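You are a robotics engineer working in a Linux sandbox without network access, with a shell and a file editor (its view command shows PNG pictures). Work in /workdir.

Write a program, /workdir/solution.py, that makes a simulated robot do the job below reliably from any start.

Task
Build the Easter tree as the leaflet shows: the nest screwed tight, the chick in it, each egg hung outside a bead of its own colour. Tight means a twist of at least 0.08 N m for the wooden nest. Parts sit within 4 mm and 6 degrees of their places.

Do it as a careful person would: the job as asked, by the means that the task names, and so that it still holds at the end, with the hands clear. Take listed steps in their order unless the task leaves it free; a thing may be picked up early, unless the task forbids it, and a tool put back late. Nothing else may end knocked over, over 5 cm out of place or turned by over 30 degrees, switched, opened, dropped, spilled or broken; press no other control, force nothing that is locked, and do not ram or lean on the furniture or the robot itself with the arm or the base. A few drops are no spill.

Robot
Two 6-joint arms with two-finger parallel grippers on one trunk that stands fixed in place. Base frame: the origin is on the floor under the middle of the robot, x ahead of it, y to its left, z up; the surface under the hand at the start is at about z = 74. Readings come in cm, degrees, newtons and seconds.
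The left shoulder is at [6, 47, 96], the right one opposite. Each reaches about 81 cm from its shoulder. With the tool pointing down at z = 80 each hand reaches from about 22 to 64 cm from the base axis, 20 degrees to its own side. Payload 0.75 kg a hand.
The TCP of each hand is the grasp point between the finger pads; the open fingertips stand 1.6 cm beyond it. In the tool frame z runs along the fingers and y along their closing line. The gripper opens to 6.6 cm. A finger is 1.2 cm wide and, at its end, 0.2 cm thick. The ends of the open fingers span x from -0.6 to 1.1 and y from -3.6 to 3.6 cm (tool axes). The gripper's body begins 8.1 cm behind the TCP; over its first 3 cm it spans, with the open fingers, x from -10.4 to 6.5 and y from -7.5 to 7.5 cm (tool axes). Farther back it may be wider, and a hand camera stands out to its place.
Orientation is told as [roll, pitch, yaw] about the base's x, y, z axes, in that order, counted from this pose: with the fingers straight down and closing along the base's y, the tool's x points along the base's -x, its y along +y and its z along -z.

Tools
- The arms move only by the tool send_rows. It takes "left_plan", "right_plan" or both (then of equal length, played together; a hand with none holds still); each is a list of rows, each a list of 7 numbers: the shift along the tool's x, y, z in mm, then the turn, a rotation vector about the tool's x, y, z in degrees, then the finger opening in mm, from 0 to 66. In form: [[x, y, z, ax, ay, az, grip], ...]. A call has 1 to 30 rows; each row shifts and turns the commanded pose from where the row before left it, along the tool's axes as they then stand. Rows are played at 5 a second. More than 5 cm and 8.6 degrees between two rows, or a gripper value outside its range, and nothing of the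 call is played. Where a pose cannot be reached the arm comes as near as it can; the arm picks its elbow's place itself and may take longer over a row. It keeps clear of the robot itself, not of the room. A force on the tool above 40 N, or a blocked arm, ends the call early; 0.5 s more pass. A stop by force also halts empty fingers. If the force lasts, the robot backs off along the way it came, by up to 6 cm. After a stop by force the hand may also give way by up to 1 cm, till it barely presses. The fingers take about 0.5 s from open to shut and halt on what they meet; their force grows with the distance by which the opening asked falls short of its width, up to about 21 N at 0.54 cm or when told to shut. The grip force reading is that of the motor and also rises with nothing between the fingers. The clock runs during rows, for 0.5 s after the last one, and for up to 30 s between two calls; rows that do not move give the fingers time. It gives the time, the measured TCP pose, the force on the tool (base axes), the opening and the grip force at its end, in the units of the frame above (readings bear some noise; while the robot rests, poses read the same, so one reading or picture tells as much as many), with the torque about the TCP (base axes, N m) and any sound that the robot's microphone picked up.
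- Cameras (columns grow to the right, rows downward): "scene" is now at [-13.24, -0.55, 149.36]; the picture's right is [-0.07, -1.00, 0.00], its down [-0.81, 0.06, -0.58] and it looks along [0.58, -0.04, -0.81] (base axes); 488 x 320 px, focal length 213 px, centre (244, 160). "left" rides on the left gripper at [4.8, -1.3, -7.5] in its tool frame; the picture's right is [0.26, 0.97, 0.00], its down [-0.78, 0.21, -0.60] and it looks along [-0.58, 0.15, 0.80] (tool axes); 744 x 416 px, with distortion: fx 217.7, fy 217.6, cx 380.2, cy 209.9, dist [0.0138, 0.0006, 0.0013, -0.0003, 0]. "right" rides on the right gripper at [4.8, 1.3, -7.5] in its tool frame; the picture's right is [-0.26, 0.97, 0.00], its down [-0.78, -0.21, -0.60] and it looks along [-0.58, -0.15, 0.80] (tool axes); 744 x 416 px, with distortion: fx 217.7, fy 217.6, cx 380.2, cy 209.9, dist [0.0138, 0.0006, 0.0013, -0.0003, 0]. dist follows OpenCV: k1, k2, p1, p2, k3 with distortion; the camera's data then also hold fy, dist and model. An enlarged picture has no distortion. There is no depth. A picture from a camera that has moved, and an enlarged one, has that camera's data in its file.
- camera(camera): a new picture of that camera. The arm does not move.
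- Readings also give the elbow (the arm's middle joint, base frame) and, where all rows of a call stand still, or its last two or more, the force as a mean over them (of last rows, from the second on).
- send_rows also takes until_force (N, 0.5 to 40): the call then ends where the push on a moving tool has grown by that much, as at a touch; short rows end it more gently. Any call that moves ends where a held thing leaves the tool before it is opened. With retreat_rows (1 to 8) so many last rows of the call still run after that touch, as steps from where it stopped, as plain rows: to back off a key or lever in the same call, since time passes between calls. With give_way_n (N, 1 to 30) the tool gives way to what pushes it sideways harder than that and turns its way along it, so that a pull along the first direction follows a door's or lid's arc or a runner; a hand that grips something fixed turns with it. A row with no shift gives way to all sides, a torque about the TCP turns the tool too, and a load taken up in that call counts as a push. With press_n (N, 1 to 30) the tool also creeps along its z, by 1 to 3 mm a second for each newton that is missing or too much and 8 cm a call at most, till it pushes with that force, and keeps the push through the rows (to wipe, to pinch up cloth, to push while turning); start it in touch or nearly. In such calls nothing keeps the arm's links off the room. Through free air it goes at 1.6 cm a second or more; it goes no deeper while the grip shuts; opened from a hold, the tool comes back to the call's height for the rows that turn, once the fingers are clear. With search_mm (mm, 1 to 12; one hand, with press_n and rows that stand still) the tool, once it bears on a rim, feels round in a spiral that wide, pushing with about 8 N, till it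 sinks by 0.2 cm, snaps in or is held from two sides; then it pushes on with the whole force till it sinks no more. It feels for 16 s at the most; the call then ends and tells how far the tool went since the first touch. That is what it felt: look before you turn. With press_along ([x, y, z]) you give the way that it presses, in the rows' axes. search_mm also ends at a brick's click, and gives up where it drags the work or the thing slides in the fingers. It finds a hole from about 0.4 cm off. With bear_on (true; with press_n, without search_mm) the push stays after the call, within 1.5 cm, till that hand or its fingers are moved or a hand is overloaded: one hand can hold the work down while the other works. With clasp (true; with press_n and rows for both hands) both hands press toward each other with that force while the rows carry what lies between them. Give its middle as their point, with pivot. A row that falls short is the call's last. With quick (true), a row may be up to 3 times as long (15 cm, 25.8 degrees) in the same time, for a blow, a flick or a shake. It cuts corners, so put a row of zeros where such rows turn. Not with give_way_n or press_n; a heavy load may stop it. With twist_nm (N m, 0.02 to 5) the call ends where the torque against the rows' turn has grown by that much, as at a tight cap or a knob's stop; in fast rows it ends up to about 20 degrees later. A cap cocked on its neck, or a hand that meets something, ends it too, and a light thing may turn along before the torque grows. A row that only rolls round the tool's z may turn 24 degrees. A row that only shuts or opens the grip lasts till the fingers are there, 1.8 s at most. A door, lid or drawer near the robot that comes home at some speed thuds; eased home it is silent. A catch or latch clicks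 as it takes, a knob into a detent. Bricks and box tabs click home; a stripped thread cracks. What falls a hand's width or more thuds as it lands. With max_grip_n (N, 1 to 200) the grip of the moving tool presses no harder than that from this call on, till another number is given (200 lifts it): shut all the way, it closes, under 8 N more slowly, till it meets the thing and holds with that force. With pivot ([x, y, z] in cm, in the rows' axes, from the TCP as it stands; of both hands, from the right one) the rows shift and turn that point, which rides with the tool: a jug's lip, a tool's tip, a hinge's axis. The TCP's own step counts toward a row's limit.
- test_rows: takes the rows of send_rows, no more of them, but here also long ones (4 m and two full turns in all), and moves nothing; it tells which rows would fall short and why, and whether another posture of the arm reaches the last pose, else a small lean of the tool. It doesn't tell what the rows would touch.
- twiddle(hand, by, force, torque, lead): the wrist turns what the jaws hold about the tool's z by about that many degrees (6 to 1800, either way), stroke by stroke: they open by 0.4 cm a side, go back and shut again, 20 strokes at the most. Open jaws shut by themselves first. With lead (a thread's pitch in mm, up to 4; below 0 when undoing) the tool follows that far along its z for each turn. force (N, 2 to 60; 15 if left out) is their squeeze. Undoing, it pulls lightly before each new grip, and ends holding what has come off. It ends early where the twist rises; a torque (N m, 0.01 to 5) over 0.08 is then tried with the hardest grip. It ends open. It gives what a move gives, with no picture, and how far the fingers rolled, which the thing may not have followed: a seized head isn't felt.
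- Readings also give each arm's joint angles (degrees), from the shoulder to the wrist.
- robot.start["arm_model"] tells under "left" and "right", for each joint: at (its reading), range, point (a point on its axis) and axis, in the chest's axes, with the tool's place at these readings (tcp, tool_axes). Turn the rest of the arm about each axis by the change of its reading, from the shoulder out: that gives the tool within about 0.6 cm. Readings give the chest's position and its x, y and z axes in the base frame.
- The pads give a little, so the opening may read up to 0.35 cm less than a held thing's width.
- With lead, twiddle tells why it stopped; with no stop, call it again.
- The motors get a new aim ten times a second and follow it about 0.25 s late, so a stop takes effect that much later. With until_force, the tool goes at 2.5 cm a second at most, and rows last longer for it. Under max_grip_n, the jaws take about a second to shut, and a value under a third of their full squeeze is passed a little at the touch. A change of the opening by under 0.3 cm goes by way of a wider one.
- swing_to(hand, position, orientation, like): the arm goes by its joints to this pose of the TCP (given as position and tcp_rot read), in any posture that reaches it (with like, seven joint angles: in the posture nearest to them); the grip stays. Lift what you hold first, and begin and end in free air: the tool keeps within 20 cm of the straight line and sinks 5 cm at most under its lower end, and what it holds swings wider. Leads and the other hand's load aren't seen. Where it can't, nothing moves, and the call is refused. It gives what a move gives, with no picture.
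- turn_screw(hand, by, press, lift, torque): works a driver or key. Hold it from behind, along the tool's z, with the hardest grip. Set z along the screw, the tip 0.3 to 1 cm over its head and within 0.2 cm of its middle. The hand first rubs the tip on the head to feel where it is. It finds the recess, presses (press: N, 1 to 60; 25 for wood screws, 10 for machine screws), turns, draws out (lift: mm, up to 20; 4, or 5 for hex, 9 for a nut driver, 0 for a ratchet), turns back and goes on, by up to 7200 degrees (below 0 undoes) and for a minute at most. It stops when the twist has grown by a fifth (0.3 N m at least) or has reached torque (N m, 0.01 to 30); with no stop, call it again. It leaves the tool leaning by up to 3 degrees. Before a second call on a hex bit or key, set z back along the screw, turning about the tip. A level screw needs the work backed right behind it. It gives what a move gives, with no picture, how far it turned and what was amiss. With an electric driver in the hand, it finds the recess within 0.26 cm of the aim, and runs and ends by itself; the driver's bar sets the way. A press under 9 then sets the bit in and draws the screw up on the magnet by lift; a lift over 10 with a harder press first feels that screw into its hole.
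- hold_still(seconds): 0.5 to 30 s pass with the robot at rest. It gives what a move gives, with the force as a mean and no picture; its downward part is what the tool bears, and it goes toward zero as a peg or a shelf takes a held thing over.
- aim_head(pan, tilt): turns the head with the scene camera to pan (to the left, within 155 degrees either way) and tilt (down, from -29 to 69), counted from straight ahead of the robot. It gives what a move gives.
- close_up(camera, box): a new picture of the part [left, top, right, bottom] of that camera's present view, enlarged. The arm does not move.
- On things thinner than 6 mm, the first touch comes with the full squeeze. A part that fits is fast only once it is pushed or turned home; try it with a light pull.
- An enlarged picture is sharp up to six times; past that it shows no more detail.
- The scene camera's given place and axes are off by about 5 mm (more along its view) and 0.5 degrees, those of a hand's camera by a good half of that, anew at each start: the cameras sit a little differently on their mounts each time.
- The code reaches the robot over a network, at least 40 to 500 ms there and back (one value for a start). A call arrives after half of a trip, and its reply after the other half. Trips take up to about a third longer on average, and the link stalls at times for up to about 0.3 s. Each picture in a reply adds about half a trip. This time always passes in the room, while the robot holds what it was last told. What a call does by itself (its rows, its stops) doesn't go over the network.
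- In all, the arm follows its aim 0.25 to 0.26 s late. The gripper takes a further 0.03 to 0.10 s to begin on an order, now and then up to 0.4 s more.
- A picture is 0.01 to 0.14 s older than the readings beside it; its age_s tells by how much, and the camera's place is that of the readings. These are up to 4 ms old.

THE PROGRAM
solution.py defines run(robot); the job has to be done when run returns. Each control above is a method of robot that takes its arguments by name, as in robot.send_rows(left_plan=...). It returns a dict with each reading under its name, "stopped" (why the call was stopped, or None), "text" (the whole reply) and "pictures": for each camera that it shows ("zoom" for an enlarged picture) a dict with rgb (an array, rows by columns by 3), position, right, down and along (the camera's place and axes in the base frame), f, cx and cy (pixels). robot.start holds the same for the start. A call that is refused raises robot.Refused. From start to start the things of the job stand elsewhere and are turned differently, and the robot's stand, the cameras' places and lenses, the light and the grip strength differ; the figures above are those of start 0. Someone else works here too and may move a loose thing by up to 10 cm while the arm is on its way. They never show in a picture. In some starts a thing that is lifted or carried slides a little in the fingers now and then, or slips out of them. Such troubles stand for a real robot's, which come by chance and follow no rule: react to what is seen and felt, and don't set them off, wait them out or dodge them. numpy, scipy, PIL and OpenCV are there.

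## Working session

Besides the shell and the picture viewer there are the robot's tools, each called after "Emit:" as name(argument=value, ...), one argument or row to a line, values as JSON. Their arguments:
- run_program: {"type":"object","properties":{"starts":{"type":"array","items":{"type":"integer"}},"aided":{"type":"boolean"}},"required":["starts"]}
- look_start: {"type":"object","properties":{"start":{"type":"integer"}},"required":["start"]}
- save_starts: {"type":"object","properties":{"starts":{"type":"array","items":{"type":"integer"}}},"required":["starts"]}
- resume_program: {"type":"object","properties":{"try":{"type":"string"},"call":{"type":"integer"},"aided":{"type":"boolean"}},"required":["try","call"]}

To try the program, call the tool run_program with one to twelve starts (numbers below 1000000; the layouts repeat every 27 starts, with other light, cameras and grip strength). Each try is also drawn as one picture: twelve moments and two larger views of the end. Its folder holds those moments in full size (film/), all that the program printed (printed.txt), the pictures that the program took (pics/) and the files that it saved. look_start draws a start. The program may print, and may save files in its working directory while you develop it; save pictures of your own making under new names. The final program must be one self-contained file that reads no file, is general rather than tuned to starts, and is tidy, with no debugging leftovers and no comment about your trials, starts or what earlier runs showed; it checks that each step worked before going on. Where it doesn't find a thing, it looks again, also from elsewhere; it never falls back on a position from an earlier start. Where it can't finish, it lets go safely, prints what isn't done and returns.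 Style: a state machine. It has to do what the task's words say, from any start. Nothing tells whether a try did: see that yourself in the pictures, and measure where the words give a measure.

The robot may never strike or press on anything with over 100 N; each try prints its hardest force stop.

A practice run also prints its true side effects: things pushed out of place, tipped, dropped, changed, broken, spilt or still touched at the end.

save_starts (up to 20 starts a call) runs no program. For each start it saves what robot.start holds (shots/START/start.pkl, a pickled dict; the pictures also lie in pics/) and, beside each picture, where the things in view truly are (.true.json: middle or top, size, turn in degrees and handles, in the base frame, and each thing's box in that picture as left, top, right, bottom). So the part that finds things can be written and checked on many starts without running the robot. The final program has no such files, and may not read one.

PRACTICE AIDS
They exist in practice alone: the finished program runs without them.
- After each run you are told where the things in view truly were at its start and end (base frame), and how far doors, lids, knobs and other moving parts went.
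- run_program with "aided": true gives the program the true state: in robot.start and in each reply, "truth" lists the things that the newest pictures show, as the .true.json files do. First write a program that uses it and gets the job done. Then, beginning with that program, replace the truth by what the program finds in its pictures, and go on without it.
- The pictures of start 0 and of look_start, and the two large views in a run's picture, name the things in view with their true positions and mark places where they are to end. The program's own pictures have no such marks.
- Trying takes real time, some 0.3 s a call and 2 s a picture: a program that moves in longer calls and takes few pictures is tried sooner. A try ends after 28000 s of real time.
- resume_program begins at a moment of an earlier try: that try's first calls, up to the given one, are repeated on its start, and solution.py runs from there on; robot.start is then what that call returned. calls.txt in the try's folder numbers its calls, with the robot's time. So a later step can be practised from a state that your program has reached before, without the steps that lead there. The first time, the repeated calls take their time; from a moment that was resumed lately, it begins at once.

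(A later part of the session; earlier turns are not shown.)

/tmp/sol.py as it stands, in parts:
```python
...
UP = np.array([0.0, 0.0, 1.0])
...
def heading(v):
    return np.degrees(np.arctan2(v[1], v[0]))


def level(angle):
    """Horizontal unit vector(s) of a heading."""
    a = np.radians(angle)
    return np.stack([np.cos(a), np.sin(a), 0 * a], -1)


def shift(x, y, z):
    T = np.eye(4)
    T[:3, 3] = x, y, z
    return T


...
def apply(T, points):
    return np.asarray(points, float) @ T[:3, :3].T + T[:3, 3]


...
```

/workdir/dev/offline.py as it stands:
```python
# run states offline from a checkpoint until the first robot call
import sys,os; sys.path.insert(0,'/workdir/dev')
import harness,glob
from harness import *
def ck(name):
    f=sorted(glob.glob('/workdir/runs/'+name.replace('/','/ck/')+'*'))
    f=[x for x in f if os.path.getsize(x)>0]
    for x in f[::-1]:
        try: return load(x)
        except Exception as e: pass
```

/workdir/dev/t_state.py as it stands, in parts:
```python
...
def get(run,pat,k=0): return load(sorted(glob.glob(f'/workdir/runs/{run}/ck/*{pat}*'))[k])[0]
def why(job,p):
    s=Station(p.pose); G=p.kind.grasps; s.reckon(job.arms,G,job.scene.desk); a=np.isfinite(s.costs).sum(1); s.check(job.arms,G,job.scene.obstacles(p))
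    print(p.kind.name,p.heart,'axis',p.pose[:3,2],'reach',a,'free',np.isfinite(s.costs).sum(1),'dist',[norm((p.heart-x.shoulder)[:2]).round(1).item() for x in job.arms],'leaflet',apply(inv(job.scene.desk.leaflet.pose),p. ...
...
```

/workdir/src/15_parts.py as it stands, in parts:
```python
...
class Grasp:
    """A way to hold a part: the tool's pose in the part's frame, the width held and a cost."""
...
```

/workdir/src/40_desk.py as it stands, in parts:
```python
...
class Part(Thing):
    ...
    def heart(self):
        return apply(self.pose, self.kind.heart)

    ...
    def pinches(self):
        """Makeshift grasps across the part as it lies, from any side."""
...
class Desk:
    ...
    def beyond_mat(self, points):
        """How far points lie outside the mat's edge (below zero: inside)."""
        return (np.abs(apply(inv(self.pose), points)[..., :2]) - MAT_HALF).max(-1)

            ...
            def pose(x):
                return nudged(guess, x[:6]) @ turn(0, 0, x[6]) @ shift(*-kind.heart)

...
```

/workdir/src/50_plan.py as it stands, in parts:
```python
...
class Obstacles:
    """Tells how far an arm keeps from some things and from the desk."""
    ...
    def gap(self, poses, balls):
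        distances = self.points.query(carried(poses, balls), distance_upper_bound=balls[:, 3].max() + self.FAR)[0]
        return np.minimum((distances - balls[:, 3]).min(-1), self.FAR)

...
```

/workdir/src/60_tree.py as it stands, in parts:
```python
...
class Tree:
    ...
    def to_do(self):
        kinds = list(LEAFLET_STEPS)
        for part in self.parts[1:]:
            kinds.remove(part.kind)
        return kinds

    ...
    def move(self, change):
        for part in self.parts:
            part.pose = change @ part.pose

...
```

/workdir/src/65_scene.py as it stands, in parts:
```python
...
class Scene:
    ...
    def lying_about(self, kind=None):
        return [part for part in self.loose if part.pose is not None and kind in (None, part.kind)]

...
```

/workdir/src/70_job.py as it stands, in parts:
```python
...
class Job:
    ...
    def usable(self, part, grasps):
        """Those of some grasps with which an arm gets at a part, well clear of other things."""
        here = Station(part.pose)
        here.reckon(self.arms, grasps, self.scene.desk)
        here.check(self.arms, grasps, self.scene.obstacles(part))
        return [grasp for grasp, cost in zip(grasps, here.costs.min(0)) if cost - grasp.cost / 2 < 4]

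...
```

```bash
cd /workdir; sed -n 286,388p src/70_job.py; cat dev/t_state.py; cat dev/t_zone.py
```

```text
    def lookout(self, arm, place):
        """Joint angles at which a hand's camera looks down on a place, as steeply as the arm can."""
        bearing, obstacles = heading(place - arm.shoulder), self.scene.obstacles()
        for slant, swing, away in itertools.product((0, 15, 30, 45), (0, -30, 30, -60, 60), (30, 36)):
            along = apply(turn(*-slant * level(bearing + swing + 90)), -UP)
            tools = [frame(place - away * along, along, level(down)) @ inv(arm.mount) for down in range(5, 360, 30)]
            q = arm.joints_for(np.array(tools))
            q = q[(arm.room(q) > 3) & (obstacles.arm_gap(arm, q, 6.6) > 2.4)]
            if len(q):
                return q[norm(q - arm.q).argmin()]
        return None

    def site_cost(self, pose):
        """How unhandy a place of the base is: the right hand has to stand upright over the nest
        and get at every branch, which it does best if none points straight away from it or ends at the leaflet."""
        above = frame(pose[:3, 3] + (TREE_HEIGHT + BACK_OFF) * UP, -UP, (0, 1, 0))
        skew = abs(wrap(heading(pose[:3, 0]) - heading(pose[:3, 3] - self.right.shoulder), 180))
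        gap = -apply(inv(self.scene.desk.leaflet.pose) @ pose, grid((-16.5, 16.5), [0], [6]))[:, 0].max()
        return (max(0, 45 - self.right.joints_for(above)[2]) ** 2 / 50 + (skew - 51) ** 2 / 70
                + max(0, 6 - gap) ** 2 / 4)

    def choose_site(self):
        """Finds a handy place for the base, where the tree will not bar the right arm's way to the left one."""
        scene, base, desk = self.scene, self.tree.base, self.scene.desk
        if self.site_cost(base.pose @ turn(0, 0, 90)) <= 1.0:
            base.pose = base.pose @ turn(0, 0, 90)
            return self.choose
        others = scene.lying_about()
        skins = [cKDTree(apply(part.pose, part.shape.skin)[:, :2]) for part in others]
        sites = []
        for step in grid(np.arange(-16, 8), np.arange(-16, 10), [0]):
            pose = min((shift(*step) @ base.pose @ turn(0, 0, yaw) for yaw in range(-45, 135, 5)),
                       key=lambda T: self.site_cost(T) + abs(wrap(heading(T[:3, 0]) - heading(base.pose[:3, 0]), 90)) / 100)
            track = np.linspace(base.pose[:3, 3], pose[:3, 3], 6)[1:]
            if self.site_cost(pose) < 0.6 and desk.beside_racks(track).min() > 8 and desk.beyond_mat(track).max() < -7.5:
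                blocking = [part for part, skin in zip(others, skins) if skin.query(track[:, :2])[0].min() < 7.8]
                barring = max(0, heading(pose[:3, 3] - self.right.shoulder) - 41) ** 2 / 10
                sites.append((self.site_cost(pose) + barring + norm(step) / 8 + 2 * len(blocking), pose, track, blocking))
        for _, pose, track, blocking in sorted(sites, key=lambda site: site[0])[:12]:
            shun = [Thing(BASE, shift(*point)) for point in track]
            if any(self.adopt(part, self.move_for(part, scene.spots(part, shun))) for part in blocking):
                return self.approach
            way = offset(base.pose, pose)
            site = Station(slid(base.pose, (*way[:2], wrap(way[5], 90))), action="slide")
            if not blocking and self.adopt(base, self.move_for(base, [site])):
                return self.approach
        raise Setback("there is no way to draw the base near")

    # ------------------------------------------------ picking up and putting down

    def approach(self):
        arm, part, grasp = self.arm, self.part, self.grasp
        arm.opening = grasp.opening
        self.go(arm, part.pose @ grasp.tool @ shift(0, 0, -BACK_OFF))
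        self.scene.orient(arm, covers=[part])
        seen = self.scene.locate(arm, part, grasp.point, 0.7, thorough=True)
        if seen.support < 0.4:
            if part is not self.tree.base:
                self.scene.desk.mirages.append(copy.copy(part))
                self.scene.doubt(part.kind, lambda spot: norm(spot - self.tree.base.heart) > 20)
                part.lose()
            raise Setback(f"the {part.kind.name} is not where it was seen")
        change = offset(part.pose @ grasp.tool, seen.pose @ grasp.tool)
        part.pose = seen.pose
        return self.take if norm(change[:3]) < 0.8 and norm(change[3:]) < 9 else self.choose

    def take(self):
        arm, part, grasp = self.arm, self.part, self.grasp
        arm.glide(part.pose @ grasp.tool @ shift(0, 0, -5), part.pose @ grasp.tool @ shift(0, 0, -2.5), wait=1)
        seen = self.scene.locate(arm, part, grasp.point, 0.4)
        if seen.support < 0.3:
            arm.glide(arm.tool @ shift(0, 0, -4))
            raise Setback(f"the {part.kind.name} has moved")
        part.pose, self.origin = seen.pose, seen.pose @ grasp.tool
        arm.settle(self.origin, within=0.15)
        arm.grip(0)
        if abs(arm.width + 0.1 - grasp.width) > (0.45 if grasp.firm else 1.5):
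            self.let_go()
            raise Setback(f"the fingers missed the {part.kind.name}")
        if part is self.tree.base:
            return self.slide
        self.held = inv(arm.tool) @ part.pose
        self.held[1, 3] -= apply(self.held, grasp.point)[1]
        arm.glide(raised(arm.tool, self.scene.obstacles(part).headroom(part)), pace=1.2)
        return self.carry

    def slide(self):
        """Slides the base over the mat, with what is on it."""
        arm, base = self.arm, self.tree.base
        hold = inv(base.pose) @ arm.tool
        for _ in range(2):
            arm.glide(self.station.pose @ hold, pace=0.7, wait=2, touching=True)
        self.tree.move(arm.tool @ inv(base.pose @ hold))
        self.tree.straighten()
        self.let_go()
        return self.survey

    def let_go(self):
        arm = self.arm
        arm.relax()
        arm.grip(self.grasp.opening)
        self.held = None
        arm.glide(arm.tool @ shift(0, 0, -BACK_OFF), pace=1.5)
import sys; sys.path.insert(0,'/workdir/dev')
from offline import *
def get(run,pat,k=0): return load(sorted(glob.glob(f'/workdir/runs/{run}/ck/*{pat}*'))[k])[0]
def why(job,p):
    s=Station(p.pose); G=p.kind.grasps; s.reckon(job.arms,G,job.scene.desk); a=np.isfinite(s.costs).sum(1); s.check(job.arms,G,job.scene.obstacles(p))
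    print(p.kind.name,p.heart,'axis',p.pose[:3,2],'reach',a,'free',np.isfinite(s.costs).sum(1),'dist',[norm((p.heart-x.shoulder)[:2]).round(1).item() for x in job.arms],'leaflet',apply(inv(job.scene.desk.leaflet.pose),p.heart))
def plan(job,st=None):
    for p in job.scene.loose: p.__dict__.setdefault('last_seen',None)
    t=time.time(); s=st or job.choose
    while s.__name__ not in('approach','search','finish'): s=s(); print(s.__name__,end=' ')
    T=job.station.pose@job.grasp.tool; T0=job.part.pose@job.grasp.tool
    print(job.arm.side,job.part.kind.name,'op%.1f p%d tool h%d t%d -> %s %s t%d tool h%d t%d'%(job.grasp.opening,job.grasp.pitch,heading(T0[:3,2]),180-tilt_of(T0),job.station.action,np.round(job.station.pose[:2,3]),tilt_of(job.station.pose),heading(T[:3,2]),180-tilt_of(T)),job.arm.joints_for(T0).round(),round(time.time()-t,1))
# map of where a dropped part can be picked up: t_zone.py RUN ckpattern k
import sys; sys.path.insert(0,'/workdir/dev')
from t_state import *
def state(run,name):
    L=[l for l in open(f'/workdir/runs/{run}/log.txt') if 'APPROACH' in l and name in l and 'set_down' not in l][0]
    return get(run,'%04d*approach'%int(L.split()[0]))
def zone(j,step=4):
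    p=j.part; d=j.scene.desk; rng=np.random.default_rng(0); ob=j.scene.obstacles(p); c=j.tree.base.pose[:3,3]; tot={}
    for x in np.arange(66,24,-step):
        row=''
        for y in np.arange(14,-52,-step):
            pt=np.array([x,y,0.]); pt[2]=d.ground(pt)+2.2*(d.beside_base(pt)<-.5)
            p.pose=shift(*pt)@p.kind.resting(p.kind.rests[-1],rng.uniform(0,360))@turn(0,0,rng.uniform(0,360))
            if ob.gap(raised(p.pose,.5)[None],p.kind.balls)[0]<0 or not d.in_work_area(pt[None],j.scene.head.pose[:3,3])[0]: ch=' '
            else:
                ch='X'
                for c_,G in (('.',p.kind.grasps),('p',None)):
                    G=G or p.pinches(); s=Station(p.pose); s.reckon(j.arms,G,d); s.check(j.arms,G,ob)
                    if np.isfinite(s.costs).any(): ch=c_; break
            if ch=='X' and os.environ.get('ASIDE'):
                t=time.time(); m=j.tree_aside(p); tot['time']=max(tot.get('time',0),round(time.time()-t))
                if m: ch='t'; tot.setdefault('sites',set()).add((*m[2].pose[:2,3].round().tolist(),m[0].side[0],m[1].pitch,m[1].cost*15,round(j.site_cost(m[2].pose))))
            row+=ch+('o' if d.beside_base(pt)<0 else ' '); tot[ch]=tot.get(ch,0)+1
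        print(x,row)
    print(c[:2].round(),tot)
if __name__=='__main__':
    for a in sys.argv[1:]: zone(state(*a.split(':')))
```

```bash
cd /workdir && cat src/50_plan.py; grep -n "find chick" runs/039_start149/log.txt | head -1
```

```text
# ---------------------------------------------------------------- planning

BACK_OFF, LIFT = 7.0, 4.0


@functools.cache
def hand_balls():
    return HAND.cover(0.9) + [0, 0, 0, 0.2]


@functools.cache
def finger_balls():
    root, tip = (Shape([Wedge(sections)], step=0.12) for sections in (FINGER[:3], FINGER[2:]))
    end = [(x, 0.05, 1.5, 0.25) for x in (-0.05, 0.32, 0.7)]
    return np.vstack([root.cover(0.55), tip.cover(0.27), end])


def jaws_balls(opening):
    one = finger_balls() + [0, opening / 2, 0, 0]
    return np.vstack([one, one * [1, -1, 1, 1]])


def carried(poses, points):
    """Points of a frame for each of many poses of it."""
    return points[:, :3] @ np.swapaxes(poses[..., :3, :3], -1, -2) + poses[..., None, :3, 3]


def platform_gap(arm, q):
    """How far an arm keeps from the platform that it stands on."""
    (elbows, tools), balls = arm.chain(q), hand_balls()
    forearm = np.linspace(tools[:, :3, 3] - arm.TOOL * tools[:, :3, 2], elbows, 5)
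    return np.minimum((PLATFORM.distance(carried(tools, balls)) - balls[:, 3]).min(-1) - 0.7,
                      PLATFORM.distance(forearm).min(0) - 7)


class Obstacles:
    """Tells how far an arm keeps from some things and from the desk."""

    FAR = 2.5

    def __init__(self, desk, things):
        self.desk = desk
        things = [*things, desk.leaflet, Thing(RACK_BLOCKS, desk.pose), Thing(SURROUNDINGS, desk.pose)]
        self.points = cKDTree(np.vstack([apply(thing.pose, thing.shape.skin) for thing in things]),
                              leafsize=32, compact_nodes=False, balanced_tree=False)

    def gap(self, poses, balls):
        distances = self.points.query(carried(poses, balls), distance_upper_bound=balls[:, 3].max() + self.FAR)[0]
        return np.minimum((distances - balls[:, 3]).min(-1), self.FAR)

    def height(self, poses, balls):
        centres = carried(poses, balls)
        return (centres[..., 2] - balls[:, 3] - self.desk.ground(centres)).min(-1)

    def headroom(self, part):
        """How high to lift a part: less than usual where something is above it."""
        heights = np.linspace(1, LIFT, 7)
        gaps = self.gap(np.array([raised(part.pose, height) for height in heights]), part.kind.balls)
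        return heights[np.argmax(np.minimum(np.minimum(gaps, heights), 1.5) + heights / 8)]

    def arm_gap(self, arm, q, opening):
        tools, elbows = arm.tool_at(q), arm.chain(q)[0]
        wrists = tools[:, :3, 3] - arm.TOOL * tools[:, :3, 2]
        forearm = self.points.query(np.linspace(wrists, elbows, 9), distance_upper_bound=9)[0].min(0) - 6
        return np.min([self.gap(tools, jaws_balls(opening)) + 0.15, self.gap(tools, hand_balls()), forearm,
                       self.height(tools, hand_balls()), wrists[:, 2] - MAT_TOP - 5, platform_gap(arm, q)], 0)

    def route(self, arm, goal, cargo=None):
        """Joint angles of a short free way to a goal; cargo is balls in the tool frame."""
        balls = jaws_balls(arm.opening) if cargo is None else cargo

        def gaps(q):
            tools = arm.tool_at(q)
            return np.min([self.arm_gap(arm, q, max(arm.width, arm.opening)), self.gap(tools, balls),
                           self.height(tools, balls)], 0)

        def leg(start, end, scattered, margin):
            nodes = waypoints(arm, start, end, scattered)
            return shortest_way(arm, np.vstack([start, end, nodes[gaps(nodes) > margin + 0.5]]), gaps, margin)

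        for effort in ((0, 1.5), (30, 1.5), (30, 1.5), (60, 1.2), (60, 0.9), (60, 0.6)):
            for stops in ([arm.q, goal], [arm.q, arm.rest, goal]):
                legs = [leg(start, end, *effort) for start, end in zip(stops, stops[1:])]
                if all(way is not None for way in legs):
                    return np.vstack(legs)
        raise Setback(f"no free way for the {arm.side} arm")


def waypoints(arm, start, goal, scattered):
    """Joint angles round the straight way to a goal: drawn back, swung aside, raised and scattered."""
    random = np.random.default_rng()
    straight = np.linspace(start, goal, 4)
    nodes = [straight + share * (arm.rest - straight) * [0, 1, 1, 1, 1, 0] for share in (0.25, 0.5, 0.75, 1)]
    nodes += [some[::3] + [swing, 0, 0, 0, 0, 0] for some in (straight, nodes[1], nodes[3]) for swing in (-18, -7, 7, 18)]
    tools = [raised(arm.tool_at(straight), height) for height in (4, 9, 16)]
    tools.append(arm.tool_at(straight) @ shift(0, 0, -5))
    tools += [shift(*3 * level(way) + height * UP) @ arm.tool_at(straight[::3]) for way, height in grid(SQUARE, (1, 14))]
    for spread in (2.5, 6, 12):
        shares = np.clip(random.uniform(-0.5, 1.5, (scattered, 1)), 0, 1)
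        tools.append(arm.tool_at(start + shares * (goal - start)))
        tools[-1][:, :3, 3] += spread * (random.normal(size=(scattered, 3)) * [1, 1, 0.6] + UP)
    nodes = np.vstack(nodes + [arm.joints_for(np.vstack(tools))])
    return nodes[arm.room(nodes) > 0]


def shortest_way(arm, nodes, gaps, margin):
    """A way from the first node to the second that keeps a margin, or near its ends gains it.
    Legs are checked as they are needed."""
    margins, gain = np.minimum(gaps(nodes) - 0.2 / margin, margin), margin ** 2 / 18
    places = arm.tool_at(nodes)[:, :3, 3]
    lengths = norm(places[:, None] - places) + 0.2 * norm(nodes[:, None] - nodes) + 3
    costs, free = lengths.copy(), set()
    for _ in range(500):
        before = dijkstra(costs, indices=0, return_predecessors=True)[1]
        if before[1] < 0:
            break
        way = [1]
        while way[0]:
            way.insert(0, before[way[0]])
        for a, b in sorted(set(zip(way, way[1:])) - free):
            count = int(lengths[a, b] / 1.5) + 2
            along, q = np.linspace(0, lengths[a, b], count), np.linspace(nodes[a], nodes[b], count)
            needed = np.minimum(np.minimum(margins[a] + gain * along, margins[b] + gain * along[::-1]), margin)
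            if np.any(gaps(q[::5]) < needed[::5]) or np.any(gaps(q) < needed):
                costs[a, b] = costs[b, a] = 0
                costs[:, [a, b]] += 2 * (costs[:, [a, b]] > 0)
                break
            free.add((a, b))
        else:
            return nodes[way[1:]]
    return None


class Station:
    """A place for a part, the poses on its way there, and what each arm's grasps cost at it."""

    def __init__(self, pose, way=None, cost=0.0, action="set_down", liking=None, anchor=Thing(None, np.eye(4))):
        self.cost, self.action, self.liking, self.anchor = cost, action, liking, anchor
        self.stops = inv(anchor.pose) @ np.array([*(way or [raised(pose, LIFT)]), pose])
        self.costs, self.checked = None, False

    @property
    def pose(self):
        return self.anchor.pose @ self.stops[-1]

    @property
    def way(self):
        return list(self.anchor.pose @ self.stops[:-1])

    def reckon(self, arms, grasps, desk):
        """Costs by reach and by the desk top alone."""
        holds = np.array([grasp.tool for grasp in grasps])
        tools = self.pose @ holds
        tips = np.tile(grid((-0.19, 0.84), (-0.5, 0.5), [1.61], [1]), (len(grasps), 1, 1))
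        tips[..., 1] *= [[grasp.opening] for grasp in grasps]
        tips = tips @ np.swapaxes(tools[:, :3], 1, 2)
        fits = ((tips[..., 2] - desk.ground(tips, 0.2)).min(1) > -0.1) & (tools[:, 2, 2] < 0.1)
        self.costs, self.checked = np.full((len(arms), len(grasps)), np.inf), False
        for costs, arm in zip(self.costs, arms):
            some = np.flatnonzero(fits)
            room = np.full(len(some), 90.0)
            for poses in (tools, tools @ shift(0, 0, -BACK_OFF), self.way[0] @ holds):
                room = np.minimum(room, arm.room(arm.joints_for(poses[some])))
                some, room = some[room > 0], room[room > 0]
            costs[some] = self.cost + 1 + 1.2 * np.exp(-room / 7)
            costs[some] += [grasps[k].cost / 2 for k in some]
            if self.liking:
                costs[some] += [self.liking(arm, grasps[k], tools[k]) for k in some]

    def check(self, arms, grasps, obstacles):
        """Adds the costs of coming near to other things."""
        self.checked = True
        holds = np.array([grasp.tool for grasp in grasps])
        widths = np.array([(grasp.opening, grasp.width) for grasp in grasps])
        for (costs, arm), (opening, shut) in itertools.product(zip(self.costs, arms), np.unique(widths, axis=0)):
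            some = np.flatnonzero(np.isfinite(costs) & (widths[:, 0] == opening))
            before, costs[some] = costs.copy(), np.inf
            some = some[obstacles.gap(self.pose @ holds[some], jaws_balls(shut)) > -0.1]
            gap = np.full(len(some), obstacles.FAR)
            stops = [(self.pose, back, opening) for back in (0, 0.6, 1.5, 3, 5, BACK_OFF)]
            for pose, back, width in stops + [(pose, 0, shut) for pose in self.way]:
                if len(some):
                    q = arm.joints_for(pose @ holds[some] @ shift(0, 0, -back))
                    gap = np.minimum(gap, obstacles.arm_gap(arm, q, width))
                    some, gap = some[gap > 0], gap[gap > 0]
            costs[some] = before[some] + 5 * np.exp(-gap / 0.3)


def next_move(arms, grasps, start, spots, goals, obstacles):
    """The first of the cheapest moves from the start to a goal, by way of spots where need be:
    the arm, the grasp and the station to go to. None if there is no such chain."""
    start.reckon(arms, grasps, obstacles.desk)
    start.check(arms, grasps, obstacles)
    stations = goals + spots if goals and np.isfinite(start.costs.min()) else []
    for station in stations:
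        station.reckon(arms, grasps, obstacles.desk)
    while stations:
        costs = np.array([station.costs.ravel() for station in stations])
        ahead = np.r_[np.zeros(len(goals)), np.full(len(spots), np.inf)]
        for _ in range(4):
            ahead[len(goals):] = (costs + (costs + ahead[:, None]).min(0)).min(1)[len(goals):]
        held = costs + ahead[:, None]
        chain, here = [], start
        while here not in goals:
            totals = here.costs.ravel() + held.min(0)
            if np.isinf(totals.min()) or len(chain) > 6:
                return None
            here = stations[held[:, totals.argmin()].argmin()]
            arm, grasp = divmod(totals.argmin(), len(grasps))
            chain.append((arms[arm], grasps[grasp], here))
        unchecked = [station for *_, station in chain if not station.checked]
        if not unchecked:
            return chain[0]
        for station in unchecked:
            station.check(arms, grasps, obstacles)
    return None


11:38    find chick [59. -8.] t96 m9; pink egg [ 41. -48.] t0 m13; pink egg [ 45. -34.] t0 m12; blue egg [ 68. -53.] t0 m16; blue egg [ 59. -31.] t0 m10; yellow egg [ 49. -55.] t0 m13; yellow egg [ 61. -57.] t7 m11; purple egg [ 67. -44.] t0 m12; purple egg [ 52. -31.] t0 m9
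```

View /workdir/runs/039_start149/film.png

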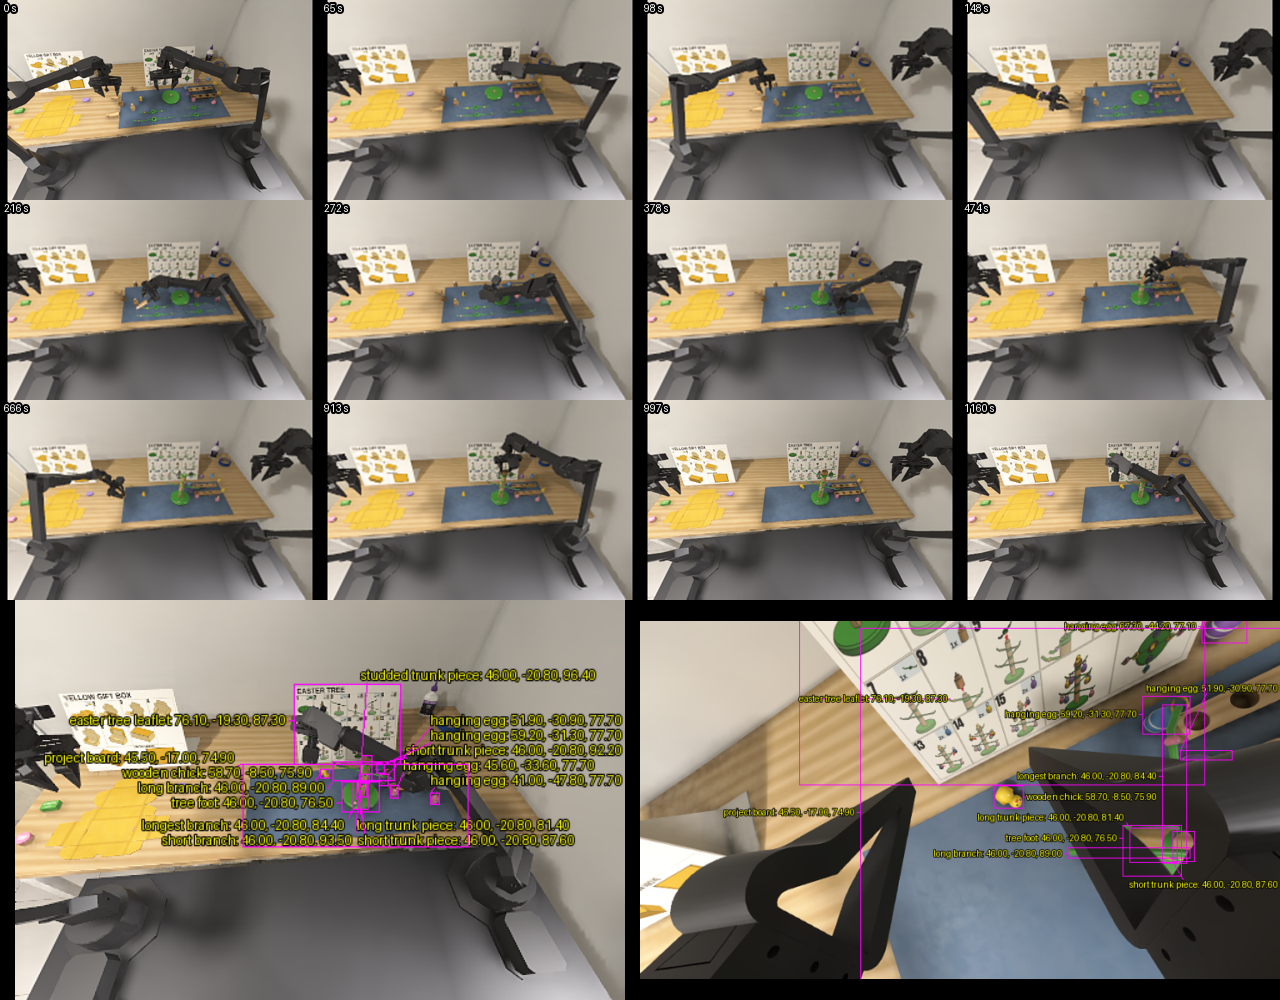

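```bash
cd /workdir && cat > dev/t_aside.py <<'EOF'
import sys; sys.path.insert(0,'/workdir/dev')
from t_state import *
j=get('039_start149','shuffle',8)
self=j
part=j.scene.lying_about(j.tree.to_do[0])[0]
print(j.efforts); why(j,part)
scene, tree, desk, foot = self.scene, self.tree, self.scene.desk, self.tree.base.pose
print('desk',desk.pose[:3,3],heading(desk.pose[:3,0]),'foot',foot[:3,3],heading(foot[:3,0]))
for p in scene.lying_about(): print(p.kind.name,p.heart.round(1))
loose, holds = Obstacles(desk, scene.lying_about()), part.kind.grasps + part.pinches()
skin = np.pad(np.vstack([apply(one.pose, one.shape.skin[::5]) for one in tree.parts]), ((0, 0), (0, 1)))
for far in range(6,28,3):
    row=''
    for way in range(0,360,10):
        step=far*level(way)
        site, way = shift(*step) @ foot, heading(step) - heading(foot[:3, 0])
        track = np.array([shift(*share * step) for share in np.linspace(0.1, 1, 10)])
        c='.'
        if desk.beyond_mat(site[:3, 3]) > -7.5: c='m'
        elif loose.gap(track, skin).min() < 0.7: c='b'
        pushes = self.usable(tree.base, [Grasp(UP - 7.7 * level(way), 0, way + 90 + skew, -pitch, 1.6, abs(skew) / 15)
                                             for skew in up_to(45) for pitch in (30, 40, 50, 60)])
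        a=len(pushes)
        tree.move(shift(*step))
        h=len(self.usable(part, holds)); b=len(pushes and self.usable(tree.base, pushes))
        tree.move(shift(*-step))
        row+=c+('H' if h else '-')+('P' if b else 'p' if a else '-')+' '
    print('%2d'%far,row)
print('  ',''.join('%-4d'%w for w in range(0,360,10)))
EOF
OMP_NUM_THREADS=1 python3 dev/t_aside.py
```

```text
10
chick [58.71 -8.37 75.81] axis [-0.81 -0.53 -0.25] reach [2 0] free [0 0] dist [65.4, 76.4] leaflet [-8.4  10.4  -2.09]
desk [ 45.34 -16.99  74.6 ] -0.12678986779870427 foot [ 45.89 -20.81  74.6 ] -23.090700195190742
chick [58.7 -8.4 75.8]
pink egg [ 40.7 -47.7  76.6]
pink egg [ 45.3 -33.5  76.7]
blue egg [ 67.5 -53.2  76. ]
blue egg [ 58.9 -31.3  76.6]
yellow egg [ 49.1 -55.3  76.6]
yellow egg [ 61.  -57.2  75.9]
purple egg [ 67.  -44.2  76. ]
purple egg [ 51.7 -30.9  76.6]
 6 .-- .-- .-P .-P .-P .-P .-- .-- .-- .-- .-- .-- .-- .-- .-- .-- .-- .-- .-- .-- .-- .-- .-- b-- bH- bH- bHP bHP bHP bHP bHP bHP bHP bHP bH- bH- 
 9 mH- m-- m-P b-P b-P b-P b-- .-- .-- .-- .-- .-- .-- .-- .-- .H- .H- .H- .-- .-- .-- .-- .H- bH- bH- bH- bHP bHP bHP bHP bHP bHP bHP bHp mH- mH- 
12 mH- m-- m-P m-P m-P b-P b-- b-- .-- .-- .-- .-- .H- .H- .H- mH- mH- mH- mH- m-- m-- m-- .H- bH- bH- bH- bHP bHP bHP bHP bHP bHP mHP mHp mH- mH- 
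15 m-- m-- m-P m-P m-P m-P b-- b-- .-- .-- .-- .-- .H- mH- mH- mH- mH- mH- mH- m-- m-- m-- mH- mH- bH- bH- bHP bHP bHP bHP bHP mHP mHP mHp mH- mH- 
18 m-- m-- m-P m-P m-P m-P m-- b-- .H- .H- .H- .H- .H- mH- mH- mH- mH- mH- mH- mH- mH- m-- mH- mH- bH- bH- bHP bHP bHP bHP mHp mHP mHP mHp mH- mH- 
21 mH- m-- m-P m-P m-P m-P m-- b-- .H- .H- .H- .H- mH- mH- mH- mH- mH- mH- mH- mH- mH- mH- mH- mH- mH- bH- bHp bHp bHp bHp mHp mHp mHP mHp mH- mH- 
24 mH- mH- mHP m-P m-p m-p mH- bH- .H- .H- .H- .H- mH- mH- mH- mH- mH- mH- mH- mH- mH- mH- mH- mH- mH- bH- bHP bHp bHp bHp mHp mHp mHp mHp mH- mH- 
27 mH- mH- mHP mHP mHp m-p mH- mH- .H- .H- .H- .H- mH- mH- mH- mH- mH- mH- mH- mH- mH- mH- mH- mH- mH- bH- bHP bHp bHp mHp mHp mHp mHp mHp mH- mH- 
   0   10  20  30  40  50  60  70  80  90  100 110 120 130 140 150 160 170 180 190 200 210 220 230 240 250 260 270 280 290 300 310 320 330 340 350 
```

```bash
cd /workdir && tools/bk aside_push && cp bak/240025_r038/*.py src/ && tools/build /tmp/s.py && cmp /tmp/s.py bak/solution_r038.py && echo same; for r in runs/03[4-7]_*; do grep -H "Setback" $r/log.txt | sed 's/runs.//; s/.log.txt//; s/!! Setback://' | cut -c1-100 | head -4; done
```

```text
2409 lines; longest 124
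same
034_start25:129  the longest branch has moved
034_start48:419  the studded trunk piece is not where it was seen
034_start48:552  the nest sits askew in the fingers
034_start48:558  the right arm was stopped: stopped in row 4 (right hand): the force on the tool pas
034_start48:564  the nest does not get down onto the mat
034_start54:517  the nest sits askew in the fingers
034_start54:523  the right arm was stopped: stopped in row 4 (right hand): the force on the tool pas
034_start54:529  the right arm does not reach
034_start54:529  the right arm does not reach
034_start60:70  the shortest branch has moved
034_start60:321  the long branch does not sit in its place
034_start8:154  the longest branch is not where it was seen
035_start100:132  the fingers missed the long trunk piece
035_start100:617  the fingers missed the nest
035_start100:839  the fingers missed the pink egg
035_start84:249  the short trunk piece has moved
035_start90:121  the longest branch is not where it was seen
035_start90:294  the left arm does not reach
035_start90:306  the short trunk piece is not where it was seen
035_start91:362  the short branch does not sit in its place
035_start91:495  the short branch is nowhere in view
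035_start91:636  the short branch is nowhere in view
035_start91:769  the short branch is nowhere in view
035_start94:516  the nest is not where it was seen
035_start94:859  no free way for the right arm
035_start94:889  no free way for the right arm
035_start96:441  the studded trunk piece is not where it was seen
036_start110:753  the fingers missed the pink egg
036_start112:134  the longest branch is not where it was seen
036_start112:147  the longest branch is not where it was seen
036_start112:160  the longest branch is not where it was seen
036_start114:148  the pink egg is not where it was seen
036_start119:151  the longest branch has slid in the fingers
036_start120:721  the right arm does not reach
036_start134:601  the right arm fell short
036_start134:603  the right arm fell short
036_start134:605  the right arm fell short
036_start134:608  the right arm does not reach
037_start135:340  the studded trunk piece is not where it was seen
037_start136:311  the short branch is not where it was seen
037_start138:518  the studded trunk piece does not go onto the peg
037_start139:289  the short trunk piece is not where it was seen
037_start139:302  the left arm does not reach
037_start140:429  the studded trunk piece is not where it was seen
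037_start145:265  the long trunk piece does not go onto the peg
```

```bash
cd /workdir && cat dev/stub.py && cp dev/stub.py solution.py && df -h /workdir | tail -1 && du -sh runs
```

```text
import os; os.environ['OMP_NUM_THREADS']='1'
import sys; sys.path.insert(0,'/workdir/dev')
import harness
harness.DUMP=True
def run(robot): harness.run(robot,until=lambda job,s: job.setbacks>=6 or job.efforts>14 or harness.P.t>2300)
/dev/vda        252G   33G   49G  41% /
31G	runs
```

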